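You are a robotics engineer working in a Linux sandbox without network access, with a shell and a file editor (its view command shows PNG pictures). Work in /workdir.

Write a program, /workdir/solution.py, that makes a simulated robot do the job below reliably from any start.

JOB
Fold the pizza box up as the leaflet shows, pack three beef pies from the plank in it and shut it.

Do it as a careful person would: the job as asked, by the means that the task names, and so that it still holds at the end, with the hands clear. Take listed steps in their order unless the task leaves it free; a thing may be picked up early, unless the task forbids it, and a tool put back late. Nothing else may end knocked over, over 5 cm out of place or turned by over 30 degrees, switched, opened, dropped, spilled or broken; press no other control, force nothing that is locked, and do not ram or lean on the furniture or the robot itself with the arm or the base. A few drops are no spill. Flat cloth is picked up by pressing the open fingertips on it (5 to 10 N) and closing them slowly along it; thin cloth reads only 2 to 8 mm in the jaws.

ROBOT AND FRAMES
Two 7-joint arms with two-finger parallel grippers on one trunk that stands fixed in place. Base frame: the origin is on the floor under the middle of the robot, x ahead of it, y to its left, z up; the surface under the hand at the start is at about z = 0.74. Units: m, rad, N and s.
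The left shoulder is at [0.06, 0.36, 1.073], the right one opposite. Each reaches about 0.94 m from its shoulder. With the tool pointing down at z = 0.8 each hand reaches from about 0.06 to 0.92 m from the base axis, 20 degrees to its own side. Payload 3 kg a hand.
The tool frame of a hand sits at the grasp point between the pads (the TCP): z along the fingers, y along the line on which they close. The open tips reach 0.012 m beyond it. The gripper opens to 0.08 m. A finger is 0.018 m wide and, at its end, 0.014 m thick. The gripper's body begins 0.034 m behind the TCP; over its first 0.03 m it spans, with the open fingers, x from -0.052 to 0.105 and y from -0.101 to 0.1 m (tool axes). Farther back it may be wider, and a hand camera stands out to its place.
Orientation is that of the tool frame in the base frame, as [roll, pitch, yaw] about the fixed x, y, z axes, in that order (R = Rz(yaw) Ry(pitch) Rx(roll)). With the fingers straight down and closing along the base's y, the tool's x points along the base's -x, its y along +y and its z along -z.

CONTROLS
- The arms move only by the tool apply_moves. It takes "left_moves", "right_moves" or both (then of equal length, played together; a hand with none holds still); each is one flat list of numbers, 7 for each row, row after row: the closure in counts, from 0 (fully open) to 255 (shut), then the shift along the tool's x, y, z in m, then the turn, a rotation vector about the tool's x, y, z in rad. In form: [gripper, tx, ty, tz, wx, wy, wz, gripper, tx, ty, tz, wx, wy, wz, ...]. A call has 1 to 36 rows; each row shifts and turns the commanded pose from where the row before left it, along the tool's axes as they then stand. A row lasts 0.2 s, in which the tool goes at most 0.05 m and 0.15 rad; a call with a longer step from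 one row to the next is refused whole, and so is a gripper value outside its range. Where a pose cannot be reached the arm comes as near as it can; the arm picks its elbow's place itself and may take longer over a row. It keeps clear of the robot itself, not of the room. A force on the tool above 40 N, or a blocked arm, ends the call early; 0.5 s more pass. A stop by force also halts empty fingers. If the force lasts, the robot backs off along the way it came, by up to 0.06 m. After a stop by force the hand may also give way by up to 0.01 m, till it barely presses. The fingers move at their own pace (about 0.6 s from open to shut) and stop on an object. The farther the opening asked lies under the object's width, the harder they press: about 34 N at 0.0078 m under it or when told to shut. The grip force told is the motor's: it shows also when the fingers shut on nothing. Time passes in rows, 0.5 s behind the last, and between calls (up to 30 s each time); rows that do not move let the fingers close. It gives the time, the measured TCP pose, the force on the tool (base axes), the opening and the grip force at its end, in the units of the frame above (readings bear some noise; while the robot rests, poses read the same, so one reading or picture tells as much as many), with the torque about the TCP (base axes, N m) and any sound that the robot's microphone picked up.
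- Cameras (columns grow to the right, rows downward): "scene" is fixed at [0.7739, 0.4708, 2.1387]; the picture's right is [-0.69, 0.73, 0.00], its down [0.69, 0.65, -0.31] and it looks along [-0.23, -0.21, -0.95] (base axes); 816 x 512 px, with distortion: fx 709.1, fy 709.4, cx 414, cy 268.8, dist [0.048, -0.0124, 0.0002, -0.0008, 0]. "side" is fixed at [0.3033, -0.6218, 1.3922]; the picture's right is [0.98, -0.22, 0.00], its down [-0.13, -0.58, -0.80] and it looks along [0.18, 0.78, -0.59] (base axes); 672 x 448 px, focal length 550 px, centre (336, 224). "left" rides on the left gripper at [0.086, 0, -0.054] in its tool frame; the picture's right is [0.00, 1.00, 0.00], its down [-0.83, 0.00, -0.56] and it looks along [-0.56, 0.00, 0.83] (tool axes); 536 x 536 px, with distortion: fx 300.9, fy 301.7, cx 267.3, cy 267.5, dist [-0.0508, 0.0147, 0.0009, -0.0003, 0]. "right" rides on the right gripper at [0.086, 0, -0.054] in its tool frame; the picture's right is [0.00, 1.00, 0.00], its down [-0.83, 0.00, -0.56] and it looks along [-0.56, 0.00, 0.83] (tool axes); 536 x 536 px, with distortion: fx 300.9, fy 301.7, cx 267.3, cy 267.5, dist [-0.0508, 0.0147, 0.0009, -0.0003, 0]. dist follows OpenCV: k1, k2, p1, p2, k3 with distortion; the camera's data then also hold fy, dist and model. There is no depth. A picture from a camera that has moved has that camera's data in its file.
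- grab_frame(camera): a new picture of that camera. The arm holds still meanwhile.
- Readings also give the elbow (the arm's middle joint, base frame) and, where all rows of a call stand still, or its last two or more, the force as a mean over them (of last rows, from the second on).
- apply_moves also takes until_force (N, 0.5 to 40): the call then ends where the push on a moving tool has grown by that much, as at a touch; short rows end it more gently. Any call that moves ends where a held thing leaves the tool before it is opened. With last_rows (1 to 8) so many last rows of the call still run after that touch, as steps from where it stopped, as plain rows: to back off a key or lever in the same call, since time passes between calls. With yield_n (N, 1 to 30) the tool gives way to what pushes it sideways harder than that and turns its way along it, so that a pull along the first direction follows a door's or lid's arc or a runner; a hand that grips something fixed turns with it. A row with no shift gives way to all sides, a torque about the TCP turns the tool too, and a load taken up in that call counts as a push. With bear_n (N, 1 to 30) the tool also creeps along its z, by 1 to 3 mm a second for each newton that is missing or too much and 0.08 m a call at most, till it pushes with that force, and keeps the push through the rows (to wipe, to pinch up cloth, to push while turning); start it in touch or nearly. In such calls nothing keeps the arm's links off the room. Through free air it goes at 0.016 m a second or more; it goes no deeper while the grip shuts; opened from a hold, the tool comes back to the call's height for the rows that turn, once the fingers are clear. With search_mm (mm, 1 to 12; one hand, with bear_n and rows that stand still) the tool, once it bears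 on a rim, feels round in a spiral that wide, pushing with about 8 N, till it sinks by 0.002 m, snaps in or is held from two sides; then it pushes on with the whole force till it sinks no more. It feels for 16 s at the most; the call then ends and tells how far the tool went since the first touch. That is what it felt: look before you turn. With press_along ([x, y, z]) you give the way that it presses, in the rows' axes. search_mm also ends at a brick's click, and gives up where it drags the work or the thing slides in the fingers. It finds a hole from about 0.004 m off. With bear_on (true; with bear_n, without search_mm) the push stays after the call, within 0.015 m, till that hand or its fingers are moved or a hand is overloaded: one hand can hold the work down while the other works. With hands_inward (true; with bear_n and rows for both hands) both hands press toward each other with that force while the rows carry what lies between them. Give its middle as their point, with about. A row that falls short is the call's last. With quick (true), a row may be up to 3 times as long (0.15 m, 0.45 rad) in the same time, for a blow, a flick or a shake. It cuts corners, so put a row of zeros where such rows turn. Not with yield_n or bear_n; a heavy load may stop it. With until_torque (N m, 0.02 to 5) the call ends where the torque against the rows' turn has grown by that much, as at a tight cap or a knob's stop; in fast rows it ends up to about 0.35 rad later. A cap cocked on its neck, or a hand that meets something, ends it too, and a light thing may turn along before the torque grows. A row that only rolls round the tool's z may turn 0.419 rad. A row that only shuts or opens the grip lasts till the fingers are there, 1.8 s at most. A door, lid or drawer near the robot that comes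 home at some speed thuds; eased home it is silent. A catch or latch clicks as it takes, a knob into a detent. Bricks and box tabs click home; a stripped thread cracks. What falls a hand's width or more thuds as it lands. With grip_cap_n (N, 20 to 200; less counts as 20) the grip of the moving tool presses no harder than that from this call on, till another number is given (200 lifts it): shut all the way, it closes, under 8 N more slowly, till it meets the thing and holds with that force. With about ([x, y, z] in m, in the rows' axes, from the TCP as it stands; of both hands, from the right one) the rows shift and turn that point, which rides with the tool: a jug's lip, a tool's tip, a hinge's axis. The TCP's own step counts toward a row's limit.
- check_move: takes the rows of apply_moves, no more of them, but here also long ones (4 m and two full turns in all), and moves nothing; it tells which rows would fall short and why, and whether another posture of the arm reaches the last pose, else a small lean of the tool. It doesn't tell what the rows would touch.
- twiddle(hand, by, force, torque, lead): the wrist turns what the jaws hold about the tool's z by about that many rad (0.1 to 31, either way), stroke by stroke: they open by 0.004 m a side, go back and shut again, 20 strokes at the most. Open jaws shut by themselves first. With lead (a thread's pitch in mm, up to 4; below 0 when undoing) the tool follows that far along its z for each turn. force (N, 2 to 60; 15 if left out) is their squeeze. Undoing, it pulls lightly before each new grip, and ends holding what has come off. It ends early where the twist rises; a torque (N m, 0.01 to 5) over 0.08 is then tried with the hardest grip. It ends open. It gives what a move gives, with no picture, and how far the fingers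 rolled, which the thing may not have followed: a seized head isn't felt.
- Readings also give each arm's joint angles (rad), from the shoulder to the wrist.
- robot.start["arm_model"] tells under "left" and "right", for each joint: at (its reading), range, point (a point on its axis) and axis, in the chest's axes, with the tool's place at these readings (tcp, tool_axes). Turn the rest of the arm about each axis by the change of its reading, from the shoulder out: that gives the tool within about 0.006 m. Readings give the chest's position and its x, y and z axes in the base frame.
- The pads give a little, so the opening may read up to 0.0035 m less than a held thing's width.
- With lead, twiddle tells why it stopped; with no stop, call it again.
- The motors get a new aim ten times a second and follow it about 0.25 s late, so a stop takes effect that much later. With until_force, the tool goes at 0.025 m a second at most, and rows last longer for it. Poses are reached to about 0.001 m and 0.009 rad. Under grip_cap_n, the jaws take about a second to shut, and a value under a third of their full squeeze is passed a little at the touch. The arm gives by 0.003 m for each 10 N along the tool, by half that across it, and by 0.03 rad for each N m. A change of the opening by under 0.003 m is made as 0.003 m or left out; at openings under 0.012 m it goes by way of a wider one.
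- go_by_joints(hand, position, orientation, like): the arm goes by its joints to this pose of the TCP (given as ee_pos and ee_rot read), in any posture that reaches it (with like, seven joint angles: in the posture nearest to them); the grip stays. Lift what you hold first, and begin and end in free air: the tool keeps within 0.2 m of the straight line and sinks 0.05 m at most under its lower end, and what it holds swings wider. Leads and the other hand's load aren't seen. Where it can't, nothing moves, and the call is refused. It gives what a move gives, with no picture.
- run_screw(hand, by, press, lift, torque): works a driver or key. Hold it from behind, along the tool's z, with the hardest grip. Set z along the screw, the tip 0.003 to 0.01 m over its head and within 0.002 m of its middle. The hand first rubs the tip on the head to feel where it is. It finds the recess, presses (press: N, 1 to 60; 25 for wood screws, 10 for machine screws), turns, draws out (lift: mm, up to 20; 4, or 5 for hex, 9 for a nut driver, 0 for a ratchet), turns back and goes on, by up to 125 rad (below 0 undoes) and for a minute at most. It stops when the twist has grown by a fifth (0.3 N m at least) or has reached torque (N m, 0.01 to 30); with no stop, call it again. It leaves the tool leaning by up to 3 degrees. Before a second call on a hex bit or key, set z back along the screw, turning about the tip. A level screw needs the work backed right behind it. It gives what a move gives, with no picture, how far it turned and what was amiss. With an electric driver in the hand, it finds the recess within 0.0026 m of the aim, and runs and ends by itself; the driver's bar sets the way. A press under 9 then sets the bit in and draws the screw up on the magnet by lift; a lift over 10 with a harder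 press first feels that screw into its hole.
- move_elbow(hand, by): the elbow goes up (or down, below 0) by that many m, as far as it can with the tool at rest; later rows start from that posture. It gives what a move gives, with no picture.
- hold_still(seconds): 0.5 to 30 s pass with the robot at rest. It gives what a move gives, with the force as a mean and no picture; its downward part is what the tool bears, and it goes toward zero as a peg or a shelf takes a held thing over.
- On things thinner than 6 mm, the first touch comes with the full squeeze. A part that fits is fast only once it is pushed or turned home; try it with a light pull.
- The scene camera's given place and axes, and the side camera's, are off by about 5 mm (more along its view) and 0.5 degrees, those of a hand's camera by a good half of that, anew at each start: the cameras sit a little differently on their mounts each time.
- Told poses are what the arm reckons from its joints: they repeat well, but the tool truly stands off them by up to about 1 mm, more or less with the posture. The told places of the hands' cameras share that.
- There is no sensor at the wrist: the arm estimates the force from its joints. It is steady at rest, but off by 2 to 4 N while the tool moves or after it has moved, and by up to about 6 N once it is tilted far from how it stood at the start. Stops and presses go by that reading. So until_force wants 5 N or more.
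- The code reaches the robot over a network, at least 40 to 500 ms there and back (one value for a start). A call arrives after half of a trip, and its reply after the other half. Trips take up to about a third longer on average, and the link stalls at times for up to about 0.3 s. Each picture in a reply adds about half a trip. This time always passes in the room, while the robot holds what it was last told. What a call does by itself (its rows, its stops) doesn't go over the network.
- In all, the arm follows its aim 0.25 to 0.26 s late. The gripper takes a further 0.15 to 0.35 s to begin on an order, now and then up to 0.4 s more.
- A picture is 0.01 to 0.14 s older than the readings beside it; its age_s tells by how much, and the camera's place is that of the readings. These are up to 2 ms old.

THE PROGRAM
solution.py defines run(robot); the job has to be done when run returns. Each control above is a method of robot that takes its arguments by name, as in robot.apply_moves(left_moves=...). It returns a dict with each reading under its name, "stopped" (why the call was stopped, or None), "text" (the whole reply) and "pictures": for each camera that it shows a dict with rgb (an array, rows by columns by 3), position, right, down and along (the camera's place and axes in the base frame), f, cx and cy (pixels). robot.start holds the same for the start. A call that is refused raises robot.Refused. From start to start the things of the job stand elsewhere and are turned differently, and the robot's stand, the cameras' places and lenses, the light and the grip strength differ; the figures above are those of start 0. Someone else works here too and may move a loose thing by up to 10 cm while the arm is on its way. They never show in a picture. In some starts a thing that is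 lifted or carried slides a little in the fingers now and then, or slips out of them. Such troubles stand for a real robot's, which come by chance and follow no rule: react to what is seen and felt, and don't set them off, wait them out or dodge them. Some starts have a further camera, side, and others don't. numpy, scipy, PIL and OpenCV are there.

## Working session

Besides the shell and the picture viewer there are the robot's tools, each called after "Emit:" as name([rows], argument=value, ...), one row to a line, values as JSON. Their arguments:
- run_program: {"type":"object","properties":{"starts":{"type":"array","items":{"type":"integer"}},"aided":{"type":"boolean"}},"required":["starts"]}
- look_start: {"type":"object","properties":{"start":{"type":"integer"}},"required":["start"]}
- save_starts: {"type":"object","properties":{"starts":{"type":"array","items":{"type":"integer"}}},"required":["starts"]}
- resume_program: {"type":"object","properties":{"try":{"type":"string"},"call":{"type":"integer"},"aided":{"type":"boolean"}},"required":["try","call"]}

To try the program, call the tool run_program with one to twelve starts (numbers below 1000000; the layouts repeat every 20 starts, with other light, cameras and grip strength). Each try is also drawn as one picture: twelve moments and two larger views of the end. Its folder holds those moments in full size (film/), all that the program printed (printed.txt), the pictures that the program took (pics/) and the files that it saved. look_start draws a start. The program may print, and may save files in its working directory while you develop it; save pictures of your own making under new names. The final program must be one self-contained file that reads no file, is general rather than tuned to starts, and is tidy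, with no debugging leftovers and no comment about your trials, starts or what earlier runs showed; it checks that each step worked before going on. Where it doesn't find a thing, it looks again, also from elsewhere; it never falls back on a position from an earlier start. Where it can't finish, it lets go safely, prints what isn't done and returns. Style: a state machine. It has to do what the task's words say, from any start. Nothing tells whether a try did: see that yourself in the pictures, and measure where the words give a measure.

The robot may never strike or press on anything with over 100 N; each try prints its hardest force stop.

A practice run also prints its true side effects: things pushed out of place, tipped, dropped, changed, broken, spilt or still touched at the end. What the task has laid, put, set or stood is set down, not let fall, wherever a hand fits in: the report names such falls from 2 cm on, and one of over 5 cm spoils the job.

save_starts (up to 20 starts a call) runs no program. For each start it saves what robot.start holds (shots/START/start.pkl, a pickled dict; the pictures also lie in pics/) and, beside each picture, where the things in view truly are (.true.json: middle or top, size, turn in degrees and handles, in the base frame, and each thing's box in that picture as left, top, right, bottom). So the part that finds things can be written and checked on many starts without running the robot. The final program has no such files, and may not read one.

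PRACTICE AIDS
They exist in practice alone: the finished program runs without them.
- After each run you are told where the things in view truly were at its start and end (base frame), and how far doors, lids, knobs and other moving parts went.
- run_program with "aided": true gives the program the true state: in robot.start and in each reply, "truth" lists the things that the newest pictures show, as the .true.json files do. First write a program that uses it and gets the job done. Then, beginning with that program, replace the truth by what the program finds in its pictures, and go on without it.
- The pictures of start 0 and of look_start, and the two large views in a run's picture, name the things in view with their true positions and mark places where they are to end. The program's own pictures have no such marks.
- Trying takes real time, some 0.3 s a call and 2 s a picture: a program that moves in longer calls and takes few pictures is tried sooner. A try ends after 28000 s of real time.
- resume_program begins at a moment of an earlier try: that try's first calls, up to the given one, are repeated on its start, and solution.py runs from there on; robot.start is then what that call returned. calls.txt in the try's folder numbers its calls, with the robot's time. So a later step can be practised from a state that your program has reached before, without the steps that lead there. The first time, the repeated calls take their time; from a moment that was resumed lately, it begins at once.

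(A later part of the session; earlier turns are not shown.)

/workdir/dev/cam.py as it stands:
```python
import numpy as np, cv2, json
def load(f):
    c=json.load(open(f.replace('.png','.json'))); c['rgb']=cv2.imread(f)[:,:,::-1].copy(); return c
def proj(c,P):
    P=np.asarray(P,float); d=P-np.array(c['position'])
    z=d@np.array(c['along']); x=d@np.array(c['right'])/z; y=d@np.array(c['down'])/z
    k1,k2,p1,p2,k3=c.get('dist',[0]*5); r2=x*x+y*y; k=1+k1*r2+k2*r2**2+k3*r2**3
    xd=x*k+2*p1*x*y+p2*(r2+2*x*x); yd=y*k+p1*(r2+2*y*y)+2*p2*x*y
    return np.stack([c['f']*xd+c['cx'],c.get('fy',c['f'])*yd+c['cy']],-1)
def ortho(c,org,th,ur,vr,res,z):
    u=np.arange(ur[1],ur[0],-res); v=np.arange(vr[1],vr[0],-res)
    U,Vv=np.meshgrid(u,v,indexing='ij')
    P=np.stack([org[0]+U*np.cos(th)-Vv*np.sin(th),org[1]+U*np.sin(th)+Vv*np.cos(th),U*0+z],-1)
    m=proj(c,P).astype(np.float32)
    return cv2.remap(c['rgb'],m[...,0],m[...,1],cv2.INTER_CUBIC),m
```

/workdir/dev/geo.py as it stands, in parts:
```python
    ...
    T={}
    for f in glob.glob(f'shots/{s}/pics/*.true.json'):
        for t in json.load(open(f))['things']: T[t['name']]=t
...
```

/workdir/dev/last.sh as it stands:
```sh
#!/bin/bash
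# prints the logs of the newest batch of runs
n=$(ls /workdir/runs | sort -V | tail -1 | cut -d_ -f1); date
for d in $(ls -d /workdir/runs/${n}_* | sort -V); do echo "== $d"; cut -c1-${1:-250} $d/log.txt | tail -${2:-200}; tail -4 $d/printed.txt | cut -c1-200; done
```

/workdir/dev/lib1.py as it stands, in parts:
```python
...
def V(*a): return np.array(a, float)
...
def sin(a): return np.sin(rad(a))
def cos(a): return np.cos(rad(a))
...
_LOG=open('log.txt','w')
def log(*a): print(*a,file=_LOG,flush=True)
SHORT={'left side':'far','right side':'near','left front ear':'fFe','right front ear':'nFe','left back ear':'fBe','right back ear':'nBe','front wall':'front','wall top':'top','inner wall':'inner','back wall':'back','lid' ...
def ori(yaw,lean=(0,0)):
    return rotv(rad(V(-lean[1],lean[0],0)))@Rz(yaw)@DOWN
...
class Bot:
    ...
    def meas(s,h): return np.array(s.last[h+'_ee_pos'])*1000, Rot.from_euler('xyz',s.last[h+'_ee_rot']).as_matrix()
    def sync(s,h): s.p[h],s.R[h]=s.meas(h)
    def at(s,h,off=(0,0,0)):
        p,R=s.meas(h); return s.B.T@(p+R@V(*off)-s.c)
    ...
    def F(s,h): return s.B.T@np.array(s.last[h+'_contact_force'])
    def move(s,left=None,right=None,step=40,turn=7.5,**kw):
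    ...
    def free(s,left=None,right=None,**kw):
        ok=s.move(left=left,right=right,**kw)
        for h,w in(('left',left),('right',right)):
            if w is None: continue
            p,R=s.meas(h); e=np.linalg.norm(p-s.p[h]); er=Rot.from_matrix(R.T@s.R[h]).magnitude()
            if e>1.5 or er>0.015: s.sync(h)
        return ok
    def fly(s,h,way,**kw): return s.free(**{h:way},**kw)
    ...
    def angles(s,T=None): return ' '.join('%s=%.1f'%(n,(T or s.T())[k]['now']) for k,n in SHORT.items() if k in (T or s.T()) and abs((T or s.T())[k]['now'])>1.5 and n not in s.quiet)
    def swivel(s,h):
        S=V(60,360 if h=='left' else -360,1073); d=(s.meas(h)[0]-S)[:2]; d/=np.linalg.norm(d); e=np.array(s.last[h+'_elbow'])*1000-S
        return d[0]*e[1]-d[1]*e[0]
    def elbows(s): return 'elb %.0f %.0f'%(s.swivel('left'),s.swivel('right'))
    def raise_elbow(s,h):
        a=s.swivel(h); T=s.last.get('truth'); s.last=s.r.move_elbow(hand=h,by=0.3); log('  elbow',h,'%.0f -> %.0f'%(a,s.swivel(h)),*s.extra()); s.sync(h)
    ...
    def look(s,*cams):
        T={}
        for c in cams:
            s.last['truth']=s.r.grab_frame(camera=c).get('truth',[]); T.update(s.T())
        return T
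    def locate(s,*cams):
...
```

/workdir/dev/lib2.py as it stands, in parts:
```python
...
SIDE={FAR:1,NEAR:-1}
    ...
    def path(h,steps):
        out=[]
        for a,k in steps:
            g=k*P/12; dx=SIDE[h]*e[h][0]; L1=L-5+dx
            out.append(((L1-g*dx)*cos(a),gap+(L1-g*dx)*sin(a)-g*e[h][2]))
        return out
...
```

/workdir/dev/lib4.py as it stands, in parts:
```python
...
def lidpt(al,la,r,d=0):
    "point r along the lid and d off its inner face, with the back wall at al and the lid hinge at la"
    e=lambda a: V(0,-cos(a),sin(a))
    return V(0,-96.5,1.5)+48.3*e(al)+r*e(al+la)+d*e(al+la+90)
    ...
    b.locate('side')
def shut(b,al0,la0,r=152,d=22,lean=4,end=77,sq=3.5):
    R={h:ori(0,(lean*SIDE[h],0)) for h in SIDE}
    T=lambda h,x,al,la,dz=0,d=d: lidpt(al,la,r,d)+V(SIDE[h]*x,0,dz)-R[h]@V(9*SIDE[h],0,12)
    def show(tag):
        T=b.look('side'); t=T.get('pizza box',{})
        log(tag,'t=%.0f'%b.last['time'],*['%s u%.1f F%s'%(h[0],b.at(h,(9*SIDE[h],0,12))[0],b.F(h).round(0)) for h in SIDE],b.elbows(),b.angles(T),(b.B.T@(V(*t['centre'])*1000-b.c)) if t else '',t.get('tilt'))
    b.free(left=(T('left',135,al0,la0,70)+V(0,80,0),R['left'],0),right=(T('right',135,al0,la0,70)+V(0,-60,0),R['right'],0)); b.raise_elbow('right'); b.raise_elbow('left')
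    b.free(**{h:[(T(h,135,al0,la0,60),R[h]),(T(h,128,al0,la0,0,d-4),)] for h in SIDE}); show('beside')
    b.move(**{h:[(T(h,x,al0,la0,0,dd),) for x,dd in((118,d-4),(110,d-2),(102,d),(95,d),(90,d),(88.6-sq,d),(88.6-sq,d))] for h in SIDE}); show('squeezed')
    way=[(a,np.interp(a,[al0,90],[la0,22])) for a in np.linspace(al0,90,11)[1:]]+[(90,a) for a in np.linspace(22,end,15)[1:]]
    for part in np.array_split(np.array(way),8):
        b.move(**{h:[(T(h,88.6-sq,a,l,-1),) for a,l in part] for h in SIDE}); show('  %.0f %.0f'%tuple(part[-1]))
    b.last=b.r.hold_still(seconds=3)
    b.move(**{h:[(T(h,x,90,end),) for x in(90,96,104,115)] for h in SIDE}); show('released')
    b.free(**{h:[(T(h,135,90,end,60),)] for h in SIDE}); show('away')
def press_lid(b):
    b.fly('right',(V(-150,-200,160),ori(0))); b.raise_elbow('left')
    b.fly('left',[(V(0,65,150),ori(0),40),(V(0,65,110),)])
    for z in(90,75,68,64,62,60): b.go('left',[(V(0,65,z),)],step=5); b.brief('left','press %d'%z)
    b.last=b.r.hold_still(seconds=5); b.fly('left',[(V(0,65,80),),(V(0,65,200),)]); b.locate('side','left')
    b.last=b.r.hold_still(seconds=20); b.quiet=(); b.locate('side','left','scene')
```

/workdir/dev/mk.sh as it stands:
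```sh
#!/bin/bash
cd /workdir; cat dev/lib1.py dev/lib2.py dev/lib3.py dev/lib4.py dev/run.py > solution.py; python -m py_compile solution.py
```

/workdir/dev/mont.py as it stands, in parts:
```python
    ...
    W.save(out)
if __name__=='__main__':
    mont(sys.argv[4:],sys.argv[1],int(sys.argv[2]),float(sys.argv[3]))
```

```bash
cd /workdir; dev/last.sh
```

```text
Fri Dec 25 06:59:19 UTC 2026
== /workdir/runs/045_start13
box [462.4 126.4] 3.3 back=39.5 lid=9.0 fW=51.6 flap=102.2
[array([536., 318., 766.]), array([344., 354., 766.]), array([438., 324., 766.])]
at pie l t=300 p [ 84.2 186.4  30.9] e [-0.4 -0.6  0.9] F [-3. -2. -1.] w76.1 elb 16 -264 | lid=9.0 fW=51.6 nW=36.1 flap=102.2 
  gripped l t=302 p [ 84.2 186.4  31.1] e [-0.4 -0.6  1.1] F [-2. -2. -1.] w47.0 elb 15 -264 | lid=9.0 fW=51.6 nW=36.1 flap=102.2 
  grip 3.3
  grip 3.2 [-2.9, -2.8, -0.9]
  down l t=306 p [36.6 24.4 21.8] e [ 0.6 -0.6  0.8] F [-2. -2. -0.] w47.0 elb 24 -264 | back=39.5 lid=9.0 flap=102.2 
at pie l t=314 p [-105.1  234.4   30.5] e [-0.2  0.3  0.5] F [-3. -2.  0.] w76.1 elb -202 -263 | lid=9.0 fW=51.6 nW=36.1 flap=102.2 
  gripped l t=316 p [-104.8  234.3   30.6] e [0.1 0.2 0.6] F [-3. -2. -0.] w47.3 elb -202 -263 | lid=9.0 fW=51.6 nW=36.1 flap=102.2 
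  grip 3.1
  grip 3.7 [-1.9, -3.9, -1.0]
  down l t=320 p [-35.6  24.3  21.4] e [ 0.4 -0.7  0.4] F [-3. -3. -0.] w47.3 elb -210 -264 | back=39.5 lid=9.0 flap=102.2 
at pie l t=325 p [-12.8 197.6  31. ] e [ 0.  -1.1  1. ] F [-2. -2. -0.] w76.3 elb -180 -264 | lid=9.0 fW=51.6 nW=36.1 flap=102.2 
  gripped l t=327 p [-12.7 197.7  30.7] e [ 0.1 -1.   0.7] F [-2. -2.  0.] w47.5 elb -180 -264 | lid=9.0 fW=51.6 nW=36.1 flap=102.2 
  grip 3.2
  grip 3.3 [-2.7, -1.4, -0.9]
  down l t=332 p [ -0.1 -37.5  21.9] e [-0.1 -0.5  0.9] F [-3. -0. -0.] w47.5 elb -131 -263 | back=39.5 lid=9.0 fW=51.6 flap=102.2 
box [462.4 126.4] 3.3 back=39.5 lid=9.0 fW=51.6 flap=102.2
  elbow right -221 -> -15 right hand out of reach, approached as far as the arm can: row 1
  elbow left -136 -> -52 left hand out of reach, approached as far as the arm can: row 1
beside t=344 l u127.8 F[-2. -2. -0.] r u-127.9 F[-1.  0.  0.] elb -50 1 back=39.5 lid=9.0 fW=51.6 nW=36.1 flap=102.2 [-0.4 -0.4  1. ] 0
squeezed t=347 l u86.7 F[ 3. -3. -2.] r u-85.6 F[-7.  1.  1.] elb 28 -1 back=35.1 lid=9.2 fW=91.5 nW=95.0 flap=102.2 [-7.1  5.   4. ] 2
  55 13 t=348 l u85.9 F[ 2. -3. -1.] r u-85.8 F[-5. -2.  1.] elb 51 2 back=48.7 lid=12.3 fW=89.5 nW=97.4 flap=102.2 [-11.7  12.3   1. ] 0
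  70 17 t=350 l u85.2 F[ 2. -2. -0.] r u-86.1 F[-7. -1.  5.] elb 77 1 back=55.3 lid=24.0 fW=87.5 nW=99.4 flap=102.2 [-10.3  19.2   1. ] 0
  85 21 t=352 l u85.3 F[ 1. -4. -1.] r u-86.4 F[-5.  0.  3.] elb 102 -5 back=68.1 lid=30.5 fW=86.2 nW=100.7 flap=102.2 [-8.4 18.1  1. ] 0
  90 30 t=353 l u85.9 F[ 1. -4.  1.] r u-86.2 F[-4.  1.  4.] elb 115 -9 back=68.3 lid=45.6 fW=85.0 nW=101.2 flap=102.2 [-6.4 17.   1. ] 0
  90 42 t=354 l u86.4 F[ 1. -1.  2.] r u-86.1 F[-6.  0.  4.] elb 122 -12 lid=58.3 fW=84.0 nW=100.4 flap=102.1 [-4.7 12.9  1. ] 0
  90 53 t=356 l u87.3 F[ 6. -2.  3.] r u-86.6 F[-12.  -8.  31.] elb 127 -12 lid=58.2 fW=89.7 nW=102.1 flap=102.0 [-4.7 12.9  1. ] 0
  STOP stopped in row 2 (right hand): the force on the tool passed its limit at 40 N (the reading
  at l t=357 p [ 98.8  40.8 132.5] e [ 3.9 -9.9 28.6] F [ 2. -3. -2.] w0.0 elb 127 -10 | lid=57.4 fW=83.7 nW=99.9 flap=102.0 tilt 1
  at r t=357 p [-96.6  43.7 150.4] e [-1.7 -7.  46.5] F [-4.  1.  3.] w2.4 elb 127 -10 | lid=57.4 fW=83.7 nW=99.9 flap=102.0 tilt 1
  File "solution.py", line 66, in move
    if s.strict: raise Abort()
                 ^^^^^^^^^^^^^
<run_path>.Abort
```

```bash
cd /workdir; python - <<'E'
s=open('dev/lib4.py').read()
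i=s.index('def shut'); j=s.index('def press_lid')
s=s[:i]+'''def shut(b,al0,la0,w0,r=150,d=17,lean=8,end=77,x1=81.5,drag=35):
    R={h:ori(0,(lean*SIDE[h],0)) for h in SIDE}
    T=lambda h,x,al,la,dz=0,d=d,dv=0: lidpt(al,la,r,d)+V(SIDE[h]*x,dv,dz)-R[h]@V(9*SIDE[h],0,12)
    def show(tag):
        T=b.look('side'); t=T.get('pizza box',{})
        log(tag,'t=%.0f'%b.last['time'],*['%s u%.1f F%s'%(h[0],b.at(h,(9*SIDE[h],0,12))[0],b.F(h).round(0)) for h in SIDE],b.elbows(),b.angles(T),(b.B.T@(V(*t['centre'])*1000-b.c)) if t else '',t.get('yaw'),t.get('tilt'))
    D=lambda h,w: d-38+38*sin(w)
    b.free(left=(T('left',135,al0,la0,70)+V(0,80,0),R['left'],0),right=(T('right',135,al0,la0,70)+V(0,-60,0),R['right'],0)); b.raise_elbow('right'); b.raise_elbow('left')
    b.free(**{h:[(T(h,135,al0,la0,60),R[h]),(T(h,88.6+38*cos(w0[h])+3,al0,la0,0,D(h,w0[h])),)] for h in SIDE}); show('beside')
    b.move(**{h:[(T(h,88.6+38*cos(w)-3-3*k,al0,la0,0,D(h,w)),) for k in np.linspace(0,1,9) for w in [w0[h]+k*(90-w0[h])]]+[(T(h,x1,al0,la0),)] for h in SIDE}); show('squeezed')
    way=[(a,np.interp(a,[al0,90],[la0,26]),np.interp(a,[60,90],[0,drag*0.3])) for a in np.linspace(al0,90,11)[1:]]+[(90,a,np.interp(a,[26,55,77],[drag*0.3,drag*0.9,drag])) for a in np.linspace(26,end,15)[1:]]
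    for part in np.array_split(np.array(way),8):
        b.move(**{h:[(T(h,x1,a,l,-1,dv=dv),) for a,l,dv in part] for h in SIDE}); show('  %.0f %.0f %.0f'%tuple(part[-1]))
    b.last=b.r.hold_still(seconds=3)
    b.move(**{h:[(T(h,x,90,end,dv=drag),) for x in(86,90,96,104,115)] for h in SIDE}); show('released')
    b.free(**{h:[(T(h,135,90,end,60,dv=drag),)] for h in SIDE}); show('away'); b.locate('side')
'''+s[j:]
open('dev/lib4.py','w').write(s)
E
grep -n -E " 33[3-9]\.[0-9] s" runs/045_start13/calls.txt | cut -d: -f2
cat > dev/run.py <<'E'
def run(robot):
    b=Bot(robot); b.quiet=['far','near','fFe','nFe','front','top','inner','flap']
    b.locate('side')
    shut(b,39.5,9,{'left':51.6,'right':36}); press_lid(b)
E
dev/mk.sh
```

```text
200 334.3 s apply_moves
201 335.4 s apply_moves
202 335.5 s grab_frame
203 338.7 s apply_moves
```

Emit:
resume_program(try="045_start13", call=201, aided=true)

```text
start 13: the program crashed; ended at 355 s after 21 calls; force stops 1, the hardest at 50 N; side effects: pz box right dust is still touched; pz box left dust is still touched; pz box lid is still touched; picture: runs/046_start13/film.png
truly, at the start (base frame, m): pizza box middle [0.462, -0.012, 0.741], turned -177.0 degrees; beef pie middle [0.536, 0.318, 0.766], turned -100.0 degrees; pizza box inside top [0.462, -0.014, 0.743], turned -177.0 degrees; beef pie middle [0.344, 0.354, 0.766], turned -20.0 degrees; beef pie middle [0.438, 0.324, 0.766], turned -60.0 degrees; plank middle [0.439, 0.33, 0.746], turned 80.0 degrees; pizza box right side middle [0.347, -0.018, 0.741], turned to 0.0 degrees (shut 90.0, open 0.0); pizza box back wall middle [0.468, -0.133, 0.741], turned to -0.0 degrees (shut 90.0, open 0.0); pizza box right back ear middle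 [0.353, -0.138, 0.741], turned to 0.0 degrees (shut 90.0, open 0.0); pizza box front wall middle [0.456, 0.108, 0.741], turned to -0.0 degrees (shut 90.0, open 0.0); pizza box right front ear middle [0.341, 0.104, 0.741], turned to -0.0 degrees (shut 90.0, open 0.0); pizza box left side middle [0.578, -0.007, 0.741], turned to 0.0 degrees (shut 90.0, open 0.0); pizza box wall top middle [0.455, 0.136, 0.741], turned to -0.0 degrees (shut 90.0, open 0.0); pizza box left back ear middle [0.584, -0.127, 0.741], turned to 0.0 degrees (shut 90.0, open 0.0); pizza box inner wall middle [0.453, 0.162, 0.741], turned to 0.0 degrees (shut 90.0, open 0.0); pizza box lid middle [0.474, -0.248, 0.741], turned to 0.0 degrees (shut 90.0, open 0.0)
truly, at the end (base frame, m): pizza box middle [0.463, 0.164, 0.741], turned -178.0 degrees; beef pie middle [0.499, 0.189, 0.757], turned -102.0 degrees; pizza box inside top [0.463, 0.162, 0.743], turned -178.0 degrees; beef pie middle [0.425, 0.185, 0.757], turned -21.0 degrees; beef pie middle [0.464, 0.127, 0.757], turned -152.0 degrees; pizza box left lid wing middle [0.55, 0.136, 0.845], turned to 94.0 degrees (shut 90.0, open 0.0); pizza box right lid wing middle [0.378, 0.131, 0.845], turned to 92.6 degrees (shut 90.0, open 0.0); pizza box lid flap middle [0.462, 0.191, 0.906], turned to 102.0 degrees (shut 90.0, open 0.0); pizza box right side middle [0.372, 0.161, 0.766], turned to 91.6 degrees (shut 90.0, open 0.0); pizza box left side middle [0.554, 0.166, 0.766], turned to 91.6 degrees (shut 90.0, open 0.0); pizza box lid middle [0.464, 0.118, 0.855], turned to 57.2 degrees (shut 90.0, open 0.0); pizza box wall top middle [0.46, 0.257, 0.79], turned to 80.4 degrees (shut 90.0, open 0.0); pizza box inner wall middle [0.46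, 0.253, 0.767], turned to 98.6 degrees (shut 90.0, open 0.0); pizza box right back ear middle [0.397, 0.083, 0.765], turned to 123.9 degrees (shut 90.0, open 0.0); pizza box front wall middle [0.46, 0.26, 0.766], turned to 89.5 degrees (shut 90.0, open 0.0); pizza box left back ear middle [0.53, 0.078, 0.765], turned to 101.6 degrees (shut 90.0, open 0.0)
truly, parts that move: pizza box right side turns from 90 (shut) to 0 (open) degrees: 0 at the start, 0 to 91.7 on the way, 91.6 at the end; pizza box back wall turns from 90 (shut) to 0 (open) degrees: -0 at the start, -0 to 75.8 on the way, 75.8 at the end; pizza box right back ear turns from 90 (shut) to 0 (open) degrees: 0 at the start, 0 to 164.2 on the way, 123.9 at the end; pizza box front wall turns from 90 (shut) to 0 (open) degrees: -0 at the start, -0 to 89.5 on the way, 89.5 at the end; pizza box right front ear turns from 90 (shut) to 0 (open) degrees: -0 at the start, -0 to -0 on the way, -0 at the end; pizza box left side turns from 90 (shut) to 0 (open) degrees: 0 at the start, 0 to 91.6 on the way, 91.6 at the end; pizza box wall top turns from 90 (shut) to 0 (open) degrees: -0 at the start, -0 to 80.9 on the way, 80.4 at the end; pizza box left back ear turns from 90 (shut) to 0 (open) degrees: 0 at the start, 0 to 159.8 on the way, 101.6 at the end
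Traceback (most recent call last):
  File "solution.py", line 359, in run
    shut(b,39.5,9,{'left':51.6,'right':36}); press_lid(b)
    ~~~~^^^^^^^^^^^^^^^^^^^^^^^^^^^^^^^^^^^
  File "solution.py", line 346, in shut
    b.move(**{h:[(T(h,x1,a,l,-1,dv=dv),) for a,l,dv in part] for h in SIDE}); show('  %.0f %.0f %.0f'%tuple(part[-1]))
    ~~~~~~^^^^^^^^^^^^^^^^^^^^^^^^^^^^^^^^^^^^^^^^^^^^^^^^^^^^^^^^^^^^^^^^^^
  File "solution.py", line 66, in move
    if s.strict: raise Abort()
                 ^^^^^^^^^^^^^
<run_path>.Abort
```

```bash
cd /workdir; dev/last.sh
```

```text
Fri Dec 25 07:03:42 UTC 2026
== /workdir/runs/046_start13
box [462.4 126.4] 3.3 fBe=90.3 nBe=90.0 back=39.5 lid=9.0 fW=51.6 nW=36.1
  elbow right -221 -> -73 right hand out of reach, approached as far as the arm can: row 1
  elbow left -127 -> -37 left hand out of reach, approached as far as the arm can: row 1
beside t=344 l u115.2 F[-2. -3. -2.] r u-121.7 F[-0. -0.  0.] elb -32 -25 fBe=90.3 nBe=90.0 back=39.5 lid=9.0 fW=51.6 nW=36.1 [-0.4 -0.4  1. ] -177.0 0
squeezed t=346 l u86.5 F[11. -3. -2.] r u-84.6 F[-14.  -0.   1.] elb -34 -18 fBe=90.3 nBe=90.0 back=39.0 lid=9.0 fW=98.4 nW=96.5 [-0.4  0.6  2. ] -176.0 0
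  55 14 0 t=348 l u85.7 F[10. -2. -0.] r u-84.4 F[-13.  -2.   2.] elb -22 -11 fBe=90.3 nBe=90.0 back=53.4 lid=9.8 fW=98.0 nW=98.2 [-0.6 13.7  2. ] -176.0 0
  70 19 3 t=349 l u85.5 F[ 8. -2.  0.] r u-84.6 F[-11.  -3.   4.] elb -6 1 fBe=90.3 nBe=90.0 back=54.1 lid=31.1 fW=97.5 nW=98.4 [-0.1 21.6  1. ] -176.0 0
  85 24 9 t=350 l u85.2 F[ 9. -3.  1.] r u-85.5 F[-14.  -0.   2.] elb -2 13 fBe=90.3 nBe=90.0 back=57.5 lid=52.1 fW=97.1 nW=97.4 [-0.1 21.6  1. ] -176.0 0
  90 33 16 t=351 l u85.8 F[ 8. -2.  3.] r u-85.3 F[-12.  -0.   3.] elb -4 24 fBe=94.8 nBe=94.7 back=65.1 lid=59.6 fW=97.1 nW=97.0 [-0.1 21.6  1. ] -177.0 0
  90 44 24 t=352 l u84.6 F[ 7. -3.  2.] r u-84.9 F[-10.  -1.   6.] elb -6 27 fBe=149.5 nBe=149.5 back=73.0 lid=58.1 fW=96.7 nW=96.6 [ 0.1 25.6  1. ] -177.0 0
  90 55 32 t=354 l u86.3 F[ 4. -8. 26.] r u-82.2 F[ -7. -10.  24.] elb -7 30 fBe=159.8 nBe=164.2 back=74.9 lid=58.1 fW=97.3 nW=96.2 [ 1.7 36.6  1. ] -179.0 0
  STOP stopped in row 2 (right hand): the force on the tool passed its limit at 50 N (the reading
  at l t=355 p [ 98.9  65.1 146.1] e [  6.8 -15.6  41.4] F [ 1. -1.  1.] w0.0 elb -6 30 | fBe=103.1 nBe=124.2 back=75.8 lid=57.2 fW=93.9 nW=92.3 
  at r t=355 p [-94.   72.2 145.4] e [-2.  -8.6 40.7] F [-5. -0. -0.] w3.1 elb -6 30 | fBe=103.1 nBe=124.2 back=75.8 lid=57.2 fW=93.9 nW=92.3 
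  File "solution.py", line 66, in move
    if s.strict: raise Abort()
                 ^^^^^^^^^^^^^
<run_path>.Abort
```

```bash
cd /workdir; python - <<'E'
s=open('dev/lib4.py').read()
s=s.replace("r=150,d=17,lean=8,end=77,x1=81.5,drag=35","r=150,d=24,lean=14,end=77,x1=83,drag=60")
i=s.index("    way=[(a,np.interp(a,[al0,90],[la0,26])"); j=s.index("    b.last=b.r.hold_still(seconds=3)\n    b.move(**{h:[(T(h,x,90,end,dv")
s=s[:i]+'''    way=[(a,np.interp(a,[al0,90],[la0,22]),0) for a in np.linspace(al0,90,10)[1:]]+[(90,22+k,k*7) for k in range(1,7)]+[(90,a,np.interp(a,[28,55,77],[42,drag-3,drag])) for a in np.linspace(28,end,16)[1:]]
    for part in np.array_split(np.array(way),10):
        b.move(**{h:[(T(h,x1,a,l,0,dv=dv),) for a,l,dv in part] for h in SIDE}); show('  %.0f %.0f %.0f'%tuple(part[-1]))
'''+s[j:]
open('dev/lib4.py','w').write(s)
E
dev/mk.sh
```

```text
(no output)
```

Emit:
resume_program(try="045_start13", call=201, aided=true)

```text
start 13: the program ran to its end; ended at 404 s after 51 calls; force stops 0; side effects: none; picture: runs/047_start13/film.png
truly, at the start (base frame, m): pizza box middle [0.462, -0.012, 0.741], turned -177.0 degrees; beef pie middle [0.536, 0.318, 0.766], turned -100.0 degrees; pizza box inside top [0.462, -0.014, 0.743], turned -177.0 degrees; beef pie middle [0.344, 0.354, 0.766], turned -20.0 degrees; beef pie middle [0.438, 0.324, 0.766], turned -60.0 degrees; plank middle [0.439, 0.33, 0.746], turned 80.0 degrees; pizza box right side middle [0.347, -0.018, 0.741], turned to 0.0 degrees (shut 90.0, open 0.0); pizza box back wall middle [0.468, -0.133, 0.741], turned to -0.0 degrees (shut 90.0, open 0.0); pizza box right back ear middle [0.353, -0.138, 0.741], turned to 0.0 degrees (shut 90.0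, open 0.0); pizza box front wall middle [0.456, 0.108, 0.741], turned to -0.0 degrees (shut 90.0, open 0.0); pizza box right front ear middle [0.341, 0.104, 0.741], turned to -0.0 degrees (shut 90.0, open 0.0); pizza box left side middle [0.578, -0.007, 0.741], turned to 0.0 degrees (shut 90.0, open 0.0); pizza box wall top middle [0.455, 0.136, 0.741], turned to -0.0 degrees (shut 90.0, open 0.0); pizza box left back ear middle [0.584, -0.127, 0.741], turned to 0.0 degrees (shut 90.0, open 0.0); pizza box inner wall middle [0.453, 0.162, 0.741], turned to 0.0 degrees (shut 90.0, open 0.0); pizza box lid middle [0.474, -0.248, 0.741], turned to 0.0 degrees (shut 90.0, open 0.0)
truly, at the end (base frame, m): pizza box middle [0.46, 0.166, 0.741], turned -178.0 degrees; pizza box inside top [0.46, 0.165, 0.743], turned -178.0 degrees; pizza box wall top middle [0.456, 0.26, 0.79], turned to 80.9 degrees (shut 90.0, open 0.0); pizza box lid middle [0.46, 0.162, 0.79], turned to 89.4 degrees (shut 90.0, open 0.0); pizza box lid flap middle [0.456, 0.249, 0.771], turned to 101.4 degrees (shut 90.0, open 0.0); pizza box inner wall middle [0.456, 0.256, 0.767], turned to 98.1 degrees (shut 90.0, open 0.0); pizza box front wall middle [0.456, 0.263, 0.766], turned to 89.5 degrees (shut 90.0, open 0.0); pizza box right front ear middle [0.393, 0.257, 0.766], turned to 89.6 degrees (shut 90.0, open 0.0); pizza box right back ear middle [0.399, 0.07, 0.766], turned to 90.0 degrees (shut 90.0, open 0.0); pizza box right lid wing middle [0.372, 0.161, 0.771], turned to 87.6 degrees (shut 90.0, open 0.0); pizza box left lid wing middle [0.547, 0.169, 0.771], turned to 87.6 degrees (shut 90.0, open 0.0); pizza box right side middle [0.368, 0.162, 0.766], turned to 89.1 degrees (shut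 90.0, open 0.0); pizza box left side middle [0.551, 0.17, 0.766], turned to 89.1 degrees (shut 90.0, open 0.0); plank middle [0.439, 0.342, 0.746], turned 84.0 degrees; pizza box back wall middle [0.464, 0.07, 0.766], turned to 90.5 degrees (shut 90.0, open 0.0); box leaflet middle [0.769, -0.043, 0.873], turned -85.0 degrees
truly, parts that move: pizza box right side turns from 90 (shut) to 0 (open) degrees: 0 at the start, 0 to 89.1 on the way, 89.1 at the end; pizza box back wall turns from 90 (shut) to 0 (open) degrees: -0 at the start, -0 to 90.5 on the way, 90.5 at the end; pizza box right back ear turns from 90 (shut) to 0 (open) degrees: 0 at the start, 0 to 90.1 on the way, 90 at the end; pizza box front wall turns from 90 (shut) to 0 (open) degrees: -0 at the start, -0 to 89.5 on the way, 89.5 at the end; pizza box right front ear turns from 90 (shut) to 0 (open) degrees: -0 at the start, -0 to 89.6 on the way, 89.6 at the end; pizza box left side turns from 90 (shut) to 0 (open) degrees: 0 at the start, 0 to 89.1 on the way, 89.1 at the end; pizza box wall top turns from 90 (shut) to 0 (open) degrees: -0 at the start, -0 to 80.9 on the way, 80.9 at the end; pizza box left back ear turns from 90 (shut) to 0 (open) degrees: 0 at the start, 0 to 90.3 on the way, 90.3 at the end
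```

```bash
cd /workdir; dev/last.sh
```

```text
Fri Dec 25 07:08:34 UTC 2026
== /workdir/runs/047_start13
box [462.4 126.4] 3.3 fBe=90.3 nBe=90.0 back=39.5 lid=9.0 fW=51.6
  elbow right -215 -> -44 right hand out of reach, approached as far as the arm can: row 1
  elbow left -112 -> -15 left hand out of reach, approached as far as the arm can: row 1
beside t=344 l u115.5 F[-3. -2.  0.] r u-122.2 F[-1.  1. -0.] elb -8 -7 fBe=90.3 nBe=90.0 back=39.5 lid=9.0 fW=51.6 nW=36.1 [-0.4 -0.4  1. ] -177.0 0
squeezed t=347 l u86.6 F[ 6. -3. -2.] r u-84.0 F[-11.   0.  -1.] elb -9 -7 fBe=90.3 nBe=90.0 back=39.0 lid=9.3 fW=97.8 nW=94.0 [1.6 0.5 2. ] -176.0 0
  56 13 0 t=348 l u85.7 F[ 5. -3. -0.] r u-84.2 F[-10.  -2.  -0.] elb -12 -2 fBe=90.3 nBe=90.0 back=54.0 lid=11.2 fW=98.3 nW=95.2 [ 1.2 10.5  1. ] -177.0 0
  73 18 0 t=349 l u85.0 F[ 6. -3.  1.] r u-84.1 F[-8. -2.  2.] elb -13 2 fBe=90.3 nBe=90.0 back=55.5 lid=30.7 fW=98.9 nW=95.1 [ 1.8 20.5  1. ] -177.0 0
  90 22 0 t=350 l u84.1 F[ 4. -1.  2.] r u-84.4 F[-8. -0. -0.] elb -16 1 fBe=90.3 nBe=90.0 back=56.4 lid=54.8 fW=99.8 nW=95.3 [ 1.8 20.5  1. ] -177.0 0
  90 25 21 t=352 l u84.7 F[ 3. -2.  2.] r u-84.6 F[-6. -1. -2.] elb -17 5 fBe=90.3 nBe=90.0 back=71.2 lid=47.0 fW=99.0 nW=95.5 [ 0.8 20.6  1. ] -177.0 0
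  90 28 42 t=353 l u84.1 F[ 2. -5. -0.] r u-84.8 F[-8. -1. -1.] elb -17 5 fBe=90.3 nBe=90.0 lid=35.9 fW=99.2 nW=96.7 [ 0.  24.6  1. ] -177.0 0
  90 38 47 t=354 l u84.4 F[ 3. -2. -1.] r u-84.3 F[-8. -1. -1.] elb -19 4 fBe=90.3 nBe=90.0 lid=41.4 fW=99.7 nW=96.9 [ 0.2 27.6  1. ] -177.0 0
  90 48 53 t=355 l u84.1 F[ 3. -2. -2.] r u-84.7 F[-8. -2. -0.] elb -22 5 fBe=90.3 nBe=90.0 lid=50.4 fW=100.4 nW=96.7 [-0.4 34.7  1. ] -178.0 0
  90 57 57 t=356 l u84.2 F[ 4. -4. -1.] r u-84.2 F[-7. -1.  2.] elb -25 5 nBe=90.1 lid=59.5 fW=101.0 nW=97.1 [-0.1 39.7  1. ] -178.0 0
  90 67 59 t=358 l u83.8 F[ 3. -2. -2.] r u-84.4 F[-8. -1.  3.] elb -29 6 nBe=90.1 lid=68.9 fW=102.2 nW=97.2 [-0.  40.7  1. ] -178.0 0
  90 77 60 t=359 l u83.5 F[ 2. -1. -3.] r u-84.9 F[-8. -0.  3.] elb -34 7 nBe=90.1 lid=77.9 fW=102.0 nW=96.7 [-0.9 42.7  1. ] -178.0 0
released t=364 l u114.2 F[-3. -3. -0.] r u-113.6 F[-1.  2.  0.] elb -40 9 nBe=90.1 lid=78.0 fW=87.1 nW=87.1 [-1.  41.7  1. ] -178.0 0
away t=365 l u134.2 F[-4. -1. -2.] r u-133.7 F[-2.  0. -1.] elb -34 6 nBe=90.1 lid=78.0 fW=87.1 nW=87.1 [-1.  41.7  1. ] -178.0 0
box [459.2 168.4] 2.3 nBe=90.1 lid=78.0 fW=87.1 nW=87.1
  elbow left -34 -> -34 left hand out of reach, approached as far as the arm can: row 1
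press 90 l t=372 p [ 0.3 65.6 90.7] e [0.3 0.6 0.7] F [-1. -1.  0.] w39.8 elb -17 1 | back=90.5 lid=78.5 fW=87.2 nW=87.2 
press 75 l t=373 p [ 0.1 65.1 75. ] e [0.1 0.1 0. ] F [-1. -0.  0.] w40.1 elb -21 1 | back=90.5 lid=84.7 fW=87.4 nW=87.4 
press 68 l t=374 p [ 0.3 65.1 68.5] e [0.3 0.1 0.5] F [-2. -2.  1.] w39.8 elb -22 1 | back=90.5 lid=87.2 fW=87.5 nW=87.5 
press 64 l t=374 p [ 0.1 65.3 64.8] e [0.1 0.3 0.8] F [-3. -1.  2.] w39.8 elb -23 1 | back=90.5 lid=88.8 fW=87.6 nW=87.6 
press 62 l t=375 p [ 0.3 65.2 64. ] e [0.3 0.2 2. ] F [-3. -1.  4.] w39.8 elb -24 1 | back=90.5 lid=89.1 fW=87.6 nW=87.6 
press 60 l t=376 p [ 0.3 65.2 63.7] e [0.3 0.2 3.7] F [-5. -1. 10.] w39.8 elb -24 1 | back=90.5 lid=89.3 fW=87.6 nW=87.6 
box [459.8 166.4] 2.3 nBe=90.0 back=90.5 lid=89.4 fW=87.6 nW=87.6
box [459.8 166.4] 2.3 far=89.1 near=89.1 nFe=89.6 nBe=90.0 front=89.5 top=80.9 inner=98.1 back=90.5 lid=89.4 fW=87.6 nW=87.6 flap=101.4
```

View /workdir/runs/047_start13/film.png

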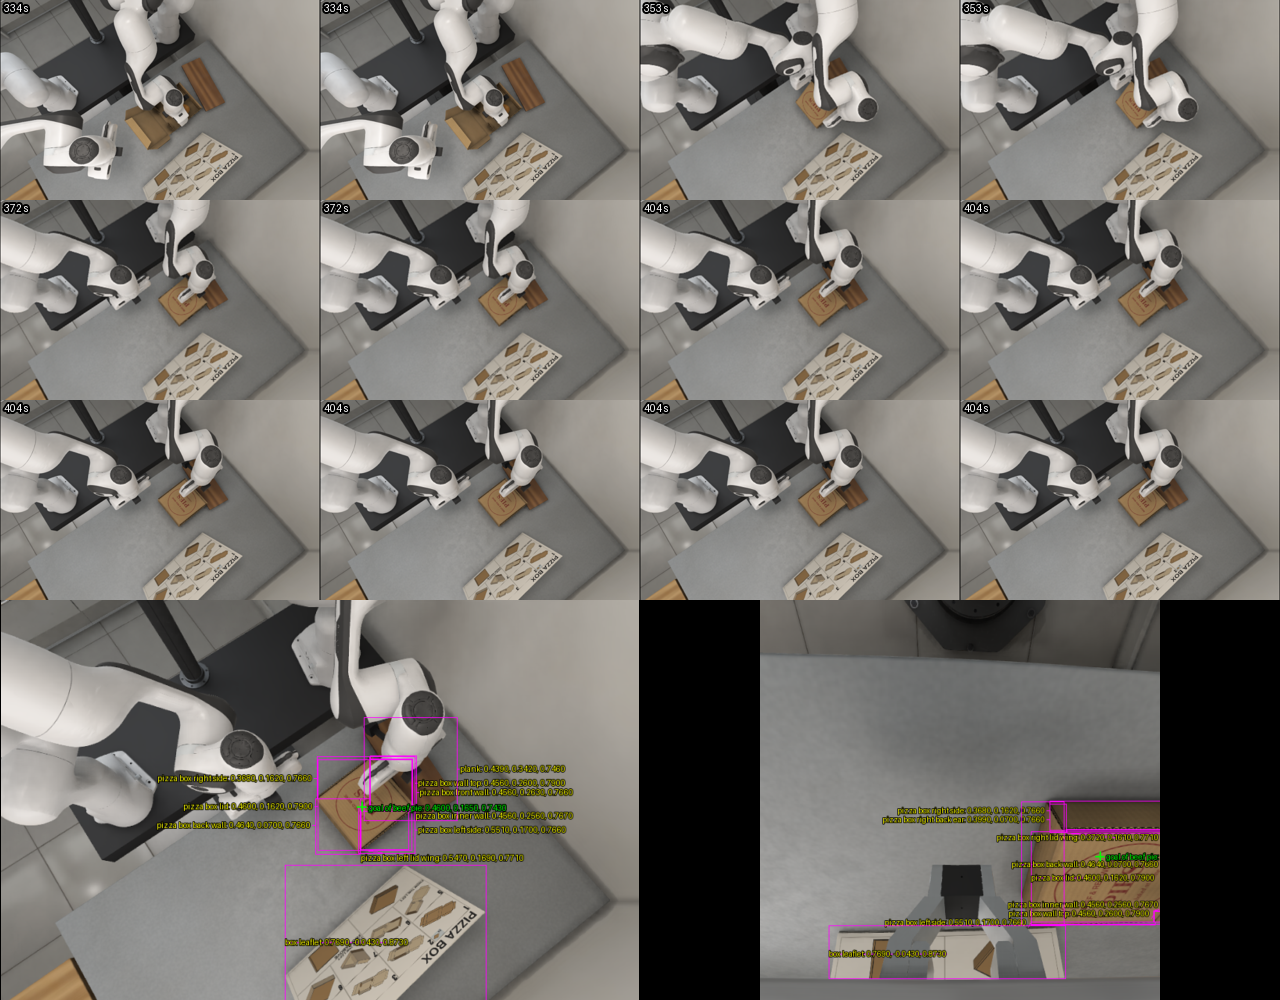

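```bash
cd /workdir; cat > dev/maps.py <<'E'
import sys; sys.path.insert(0,'dev')
import json,glob,numpy as np,cv2
from cam import *
from PIL import Image
def truth(s):
    T={}; pies=[]
    for f in glob.glob(f'shots/{s}/pics/*.true.json'):
        for t in json.load(open(f))['things']:
            if t['name']=='beef pie':
                if all(np.linalg.norm(np.array(t['centre'])-p)>.01 for p in pies): pies.append(np.array(t['centre']))
            else: T[t['name']]=t
    return T,pies
if __name__=='__main__':
    ims=[]
    for s in range(20):
        T,pies=truth(s); c=load(glob.glob(f'shots/{s}/pics/*scene.png')[0])
        im,m=ortho(c,(0,0),0,(0.1,1.2),(-0.8,0.8),0.004,0.74); im=np.ascontiguousarray(im)
        P=lambda x,y:(int((0.8-y)/0.004),int((1.2-x)/0.004))
        for x in(.2,.4,.6,.8,1.0): cv2.line(im,P(x,.8),P(x,.77),(255,255,0),1)
        for y in(-.6,-.3,0,.3,.6): cv2.line(im,P(.1,y),P(.13,y),(255,255,0),1)
        b=T['pizza box']; th=np.radians(b['yaw']+180); R=np.array([[np.cos(th),-np.sin(th)],[np.sin(th),np.cos(th)]])
        O=np.array([(139,152),(92,152),(92,199),(-92,199),(-92,152),(-139,152),(-139,-148),(-125,-195),(-125,-305),(-75,-365),(75,-365),(125,-305),(125,-195),(139,-148)])/1000@R.T+b['centre'][:2]
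        cv2.polylines(im,[np.array([P(*p) for p in O])],True,(0,255,0),1)
        for p in pies: cv2.circle(im,P(*p[:2]),7,(255,0,0),1)
        cv2.putText(im,str(s),(4,16),0,.6,(255,255,0),2); ims.append(im)
        L=T.get('box leaflet',{}); pl=T.get('plank',{})
        print(s,b['centre'][:2],round((b['yaw']+360)%360-180),'plank',pl.get('centre',[0,0])[:2],pl.get('yaw'),'leaf',L.get('centre'),L.get('yaw'),L.get('size'),[n for n in T if not n.startswith(('pizza','plank','box leaf'))])
    Image.fromarray(np.vstack([np.hstack(ims[i:i+4]) for i in range(0,20,4)])).save('pics/maps.png')
E
python dev/maps.py
```

```text
0 [0.433, 0.145] 23 plank [0, 0] None leaf [0.774, 0.016, 0.873] -90.0 [0.42, 0.193, 0.265] []
1 [0.531, 0.166] 8 plank [0, 0] None leaf None None None []
2 [0.652, 0.174] -6 plank [0.544, 0.62] -94.0 leaf None None None []
3 [0.437, 0.067] 7 plank [0.493, 0.365] 74.0 leaf None None None []
4 [0.448, 0.072] 0 plank [0.56, 0.335] 77.0 leaf [0.73, -0.061, 0.873] -86.0 [0.42, 0.193, 0.265] []
5 [0.467, 0.004] -21 plank [0.462, 0.336] -88.0 leaf [0.855, -0.004, 0.873] -74.0 [0.42, 0.193, 0.265] []
6 [0.437, 0.114] -6 plank [0.48, 0.498] 106.0 leaf None None None []
7 [0.418, -0.062] 13 plank [0.502, 0.372] 164.0 leaf [0.789, -0.04, 0.873] -93.0 [0.42, 0.193, 0.265] []
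8 [0.439, 0.03] 16 plank [0.524, 0.367] -151.0 leaf None None None []
9 [0.415, -0.004] 8 plank [0.538, 0.329] -82.0 leaf None None None []
10 [0.606, 0.196] -9 plank [0.581, 0.505] 86.0 leaf None None None []
11 [0.67, 0.062] -38 plank [0, 0] None leaf None None None []
12 [0.437, 0.041] -11 plank [0.45, 0.422] 69.0 leaf [0.767, 0.022, 0.873] -92.0 [0.42, 0.193, 0.265] []
13 [0.462, -0.012] 3 plank [0.439, 0.33] 80.0 leaf None None None []
14 [0.496, 0.024] -28 plank [0.539, 0.418] -23.0 leaf [0.798, -0.007, 0.873] -94.0 [0.42, 0.193, 0.265] []
15 [0.387, 0.09] 5 plank [0.441, 0.463] -44.0 leaf [0.692, -0.086, 0.873] -95.0 [0.42, 0.193, 0.265] []
16 [0.423, 0.032] 7 plank [0.439, 0.421] -173.0 leaf None None None []
17 [0.484, 0.005] 2 plank [0.451, 0.305] -101.0 leaf [0.746, -0.045, 0.873] -82.0 [0.42, 0.193, 0.265] []
18 [0.498, 0.061] -25 plank [0.558, 0.458] -103.0 leaf None None None []
19 [0.415, -0.019] -3 plank [0.51, 0.298] 63.0 leaf [0.851, 0.019, 0.873] -87.0 [0.42, 0.193, 0.265] []
```

View /workdir/pics/maps.png

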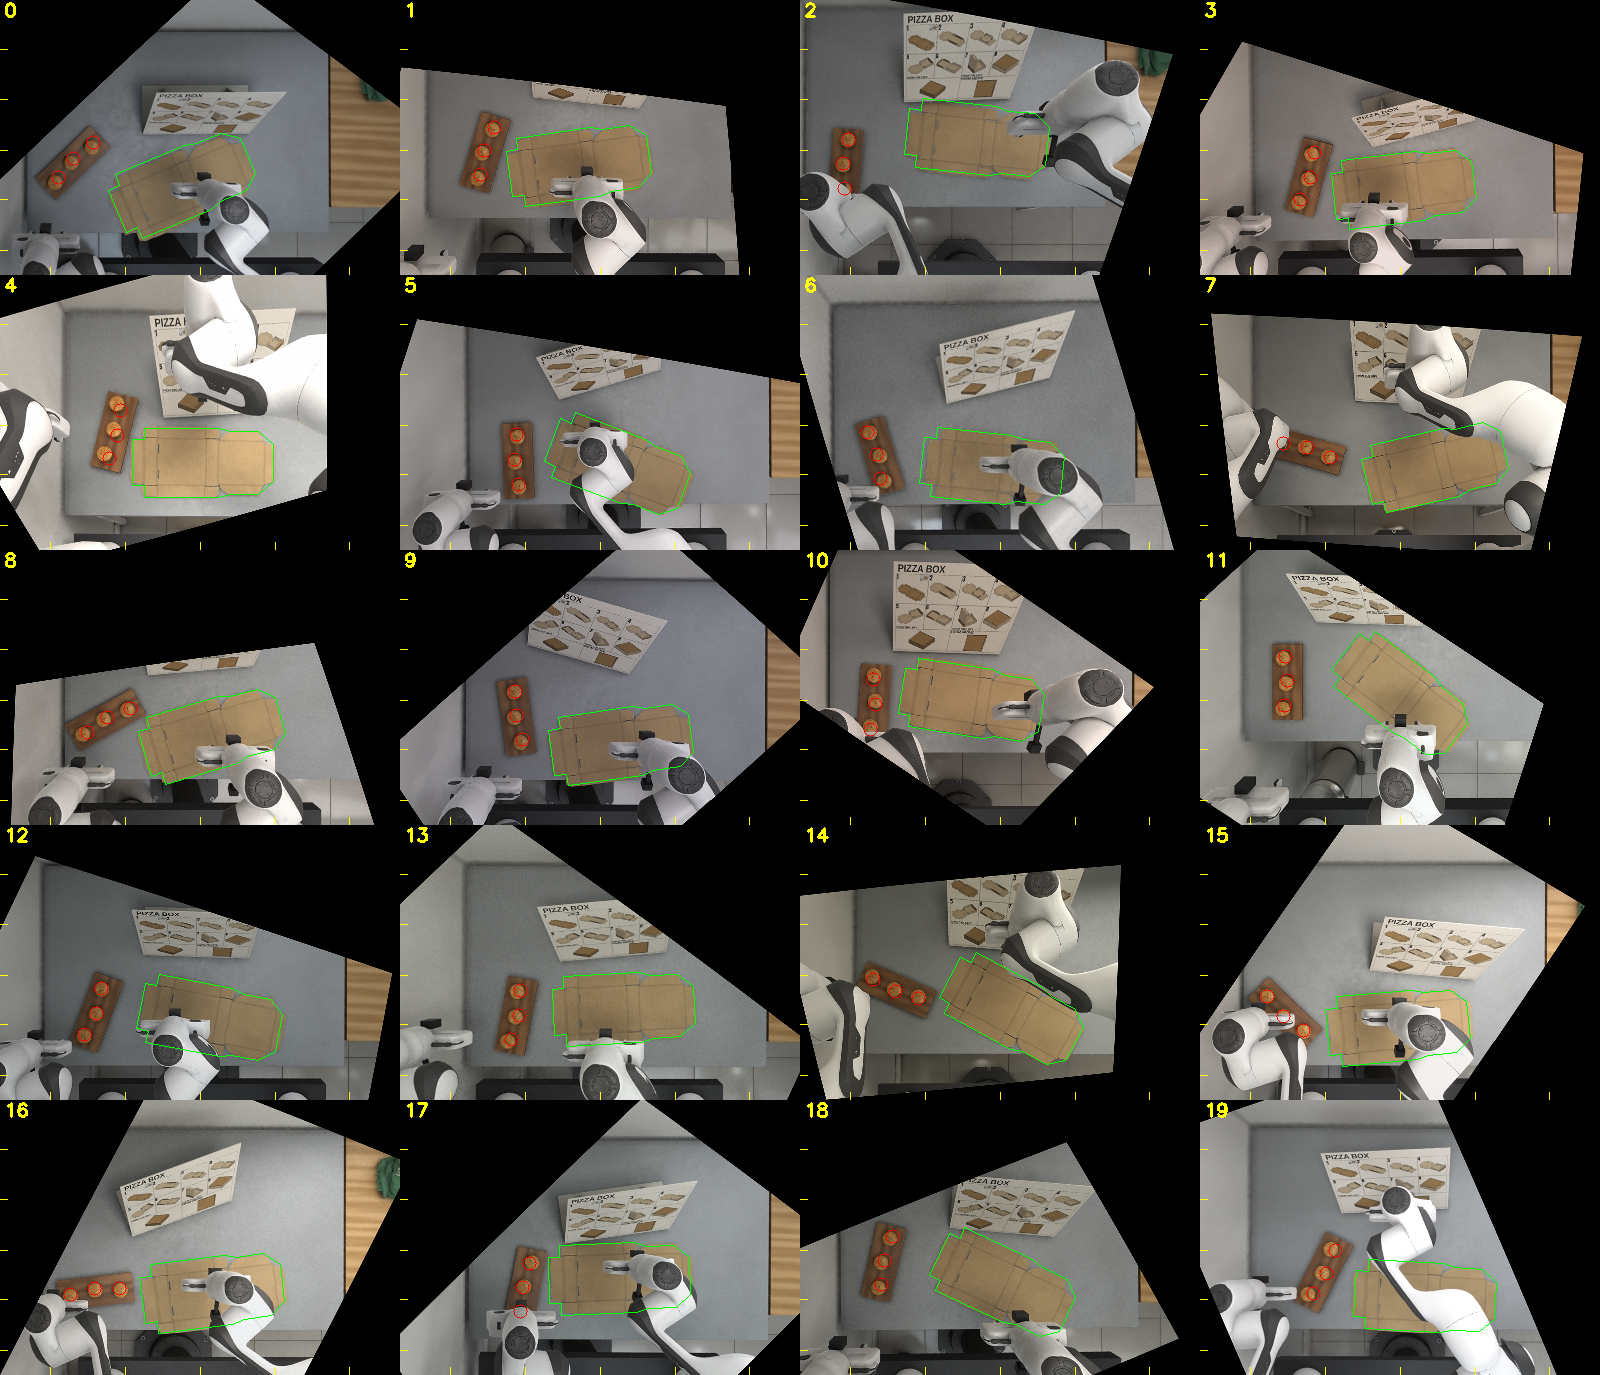

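```bash
cd /workdir; cat > dev/run.py <<'E'
def run(robot):
    b=Bot(robot); b.strict=False; b.quiet=list(SHORT.values())
    c=[t for t in robot.start['truth'] if t['name']=='pizza box'][0]['centre']
    K={(0.67,0.062):(560,'left'),(0.652,0.174):(560,'right'),(0.606,0.196):(450,'left'),(0.531,0.166):(450,'right'),(0.415,-0.004):(390,'left'),(0.415,-0.019):(390,'right')}
    x,far=min(K.items(),key=lambda k:np.hypot(k[0][0]-c[0],k[0][1]-c[1]))[1]
    near='left' if far=='right' else 'right'; S={far:1,near:-1}; Y={'left':1,'right':-1}
    log('x',x,'far',far)
    real=_LOG.write
    for y in(-270,-200,-120,0,120,200,280):
        out=[]
        for h in S: b.fly(h,(V(*(b.meas(h)[0][:2]),230),ori(0),20))
        b.free(**{h:(V(x+S[h]*60,np.clip(y,-150,150)+Y[h]*170,230),ori(0),20) for h in S})
        for h in S:
            if abs(b.swivel(h))>60: b.last=b.r.move_elbow(hand=h,by=0.3); b.sync(h)
        b.free(**{h:(V(x+S[h]*150,y+Y[h]*50,150),) for h in S})
        for u,l,z in((148,-6,70),(97,0,70),(92,14,70),(92,14,190)):
            b.move(**{h:(V(x+S[h]*u,y,z),ori(0,(l*S[h],0))) for h in S})
            e=[np.linalg.norm(b.meas(h)[0]-V(x+S[h]*u,y,740+z))+100*Rot.from_matrix(b.meas(h)[1].T@ori(0,(l*S[h],0))).magnitude() for h in('left','right')]
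            out.append('%2.0f %2.0f (%4.0f %4.0f)'%(*e,b.swivel('left'),b.swivel('right')))
        log('=',y,' | '.join(out),'elb y %.2f %.2f'%(b.last['left_elbow'][1],b.last['right_elbow'][1]))
        b.free(**{h:(V(x+S[h]*150,y+Y[h]*50,200),ori(0)) for h in S})
E
dev/mk.sh
```

```text
(no output)
```

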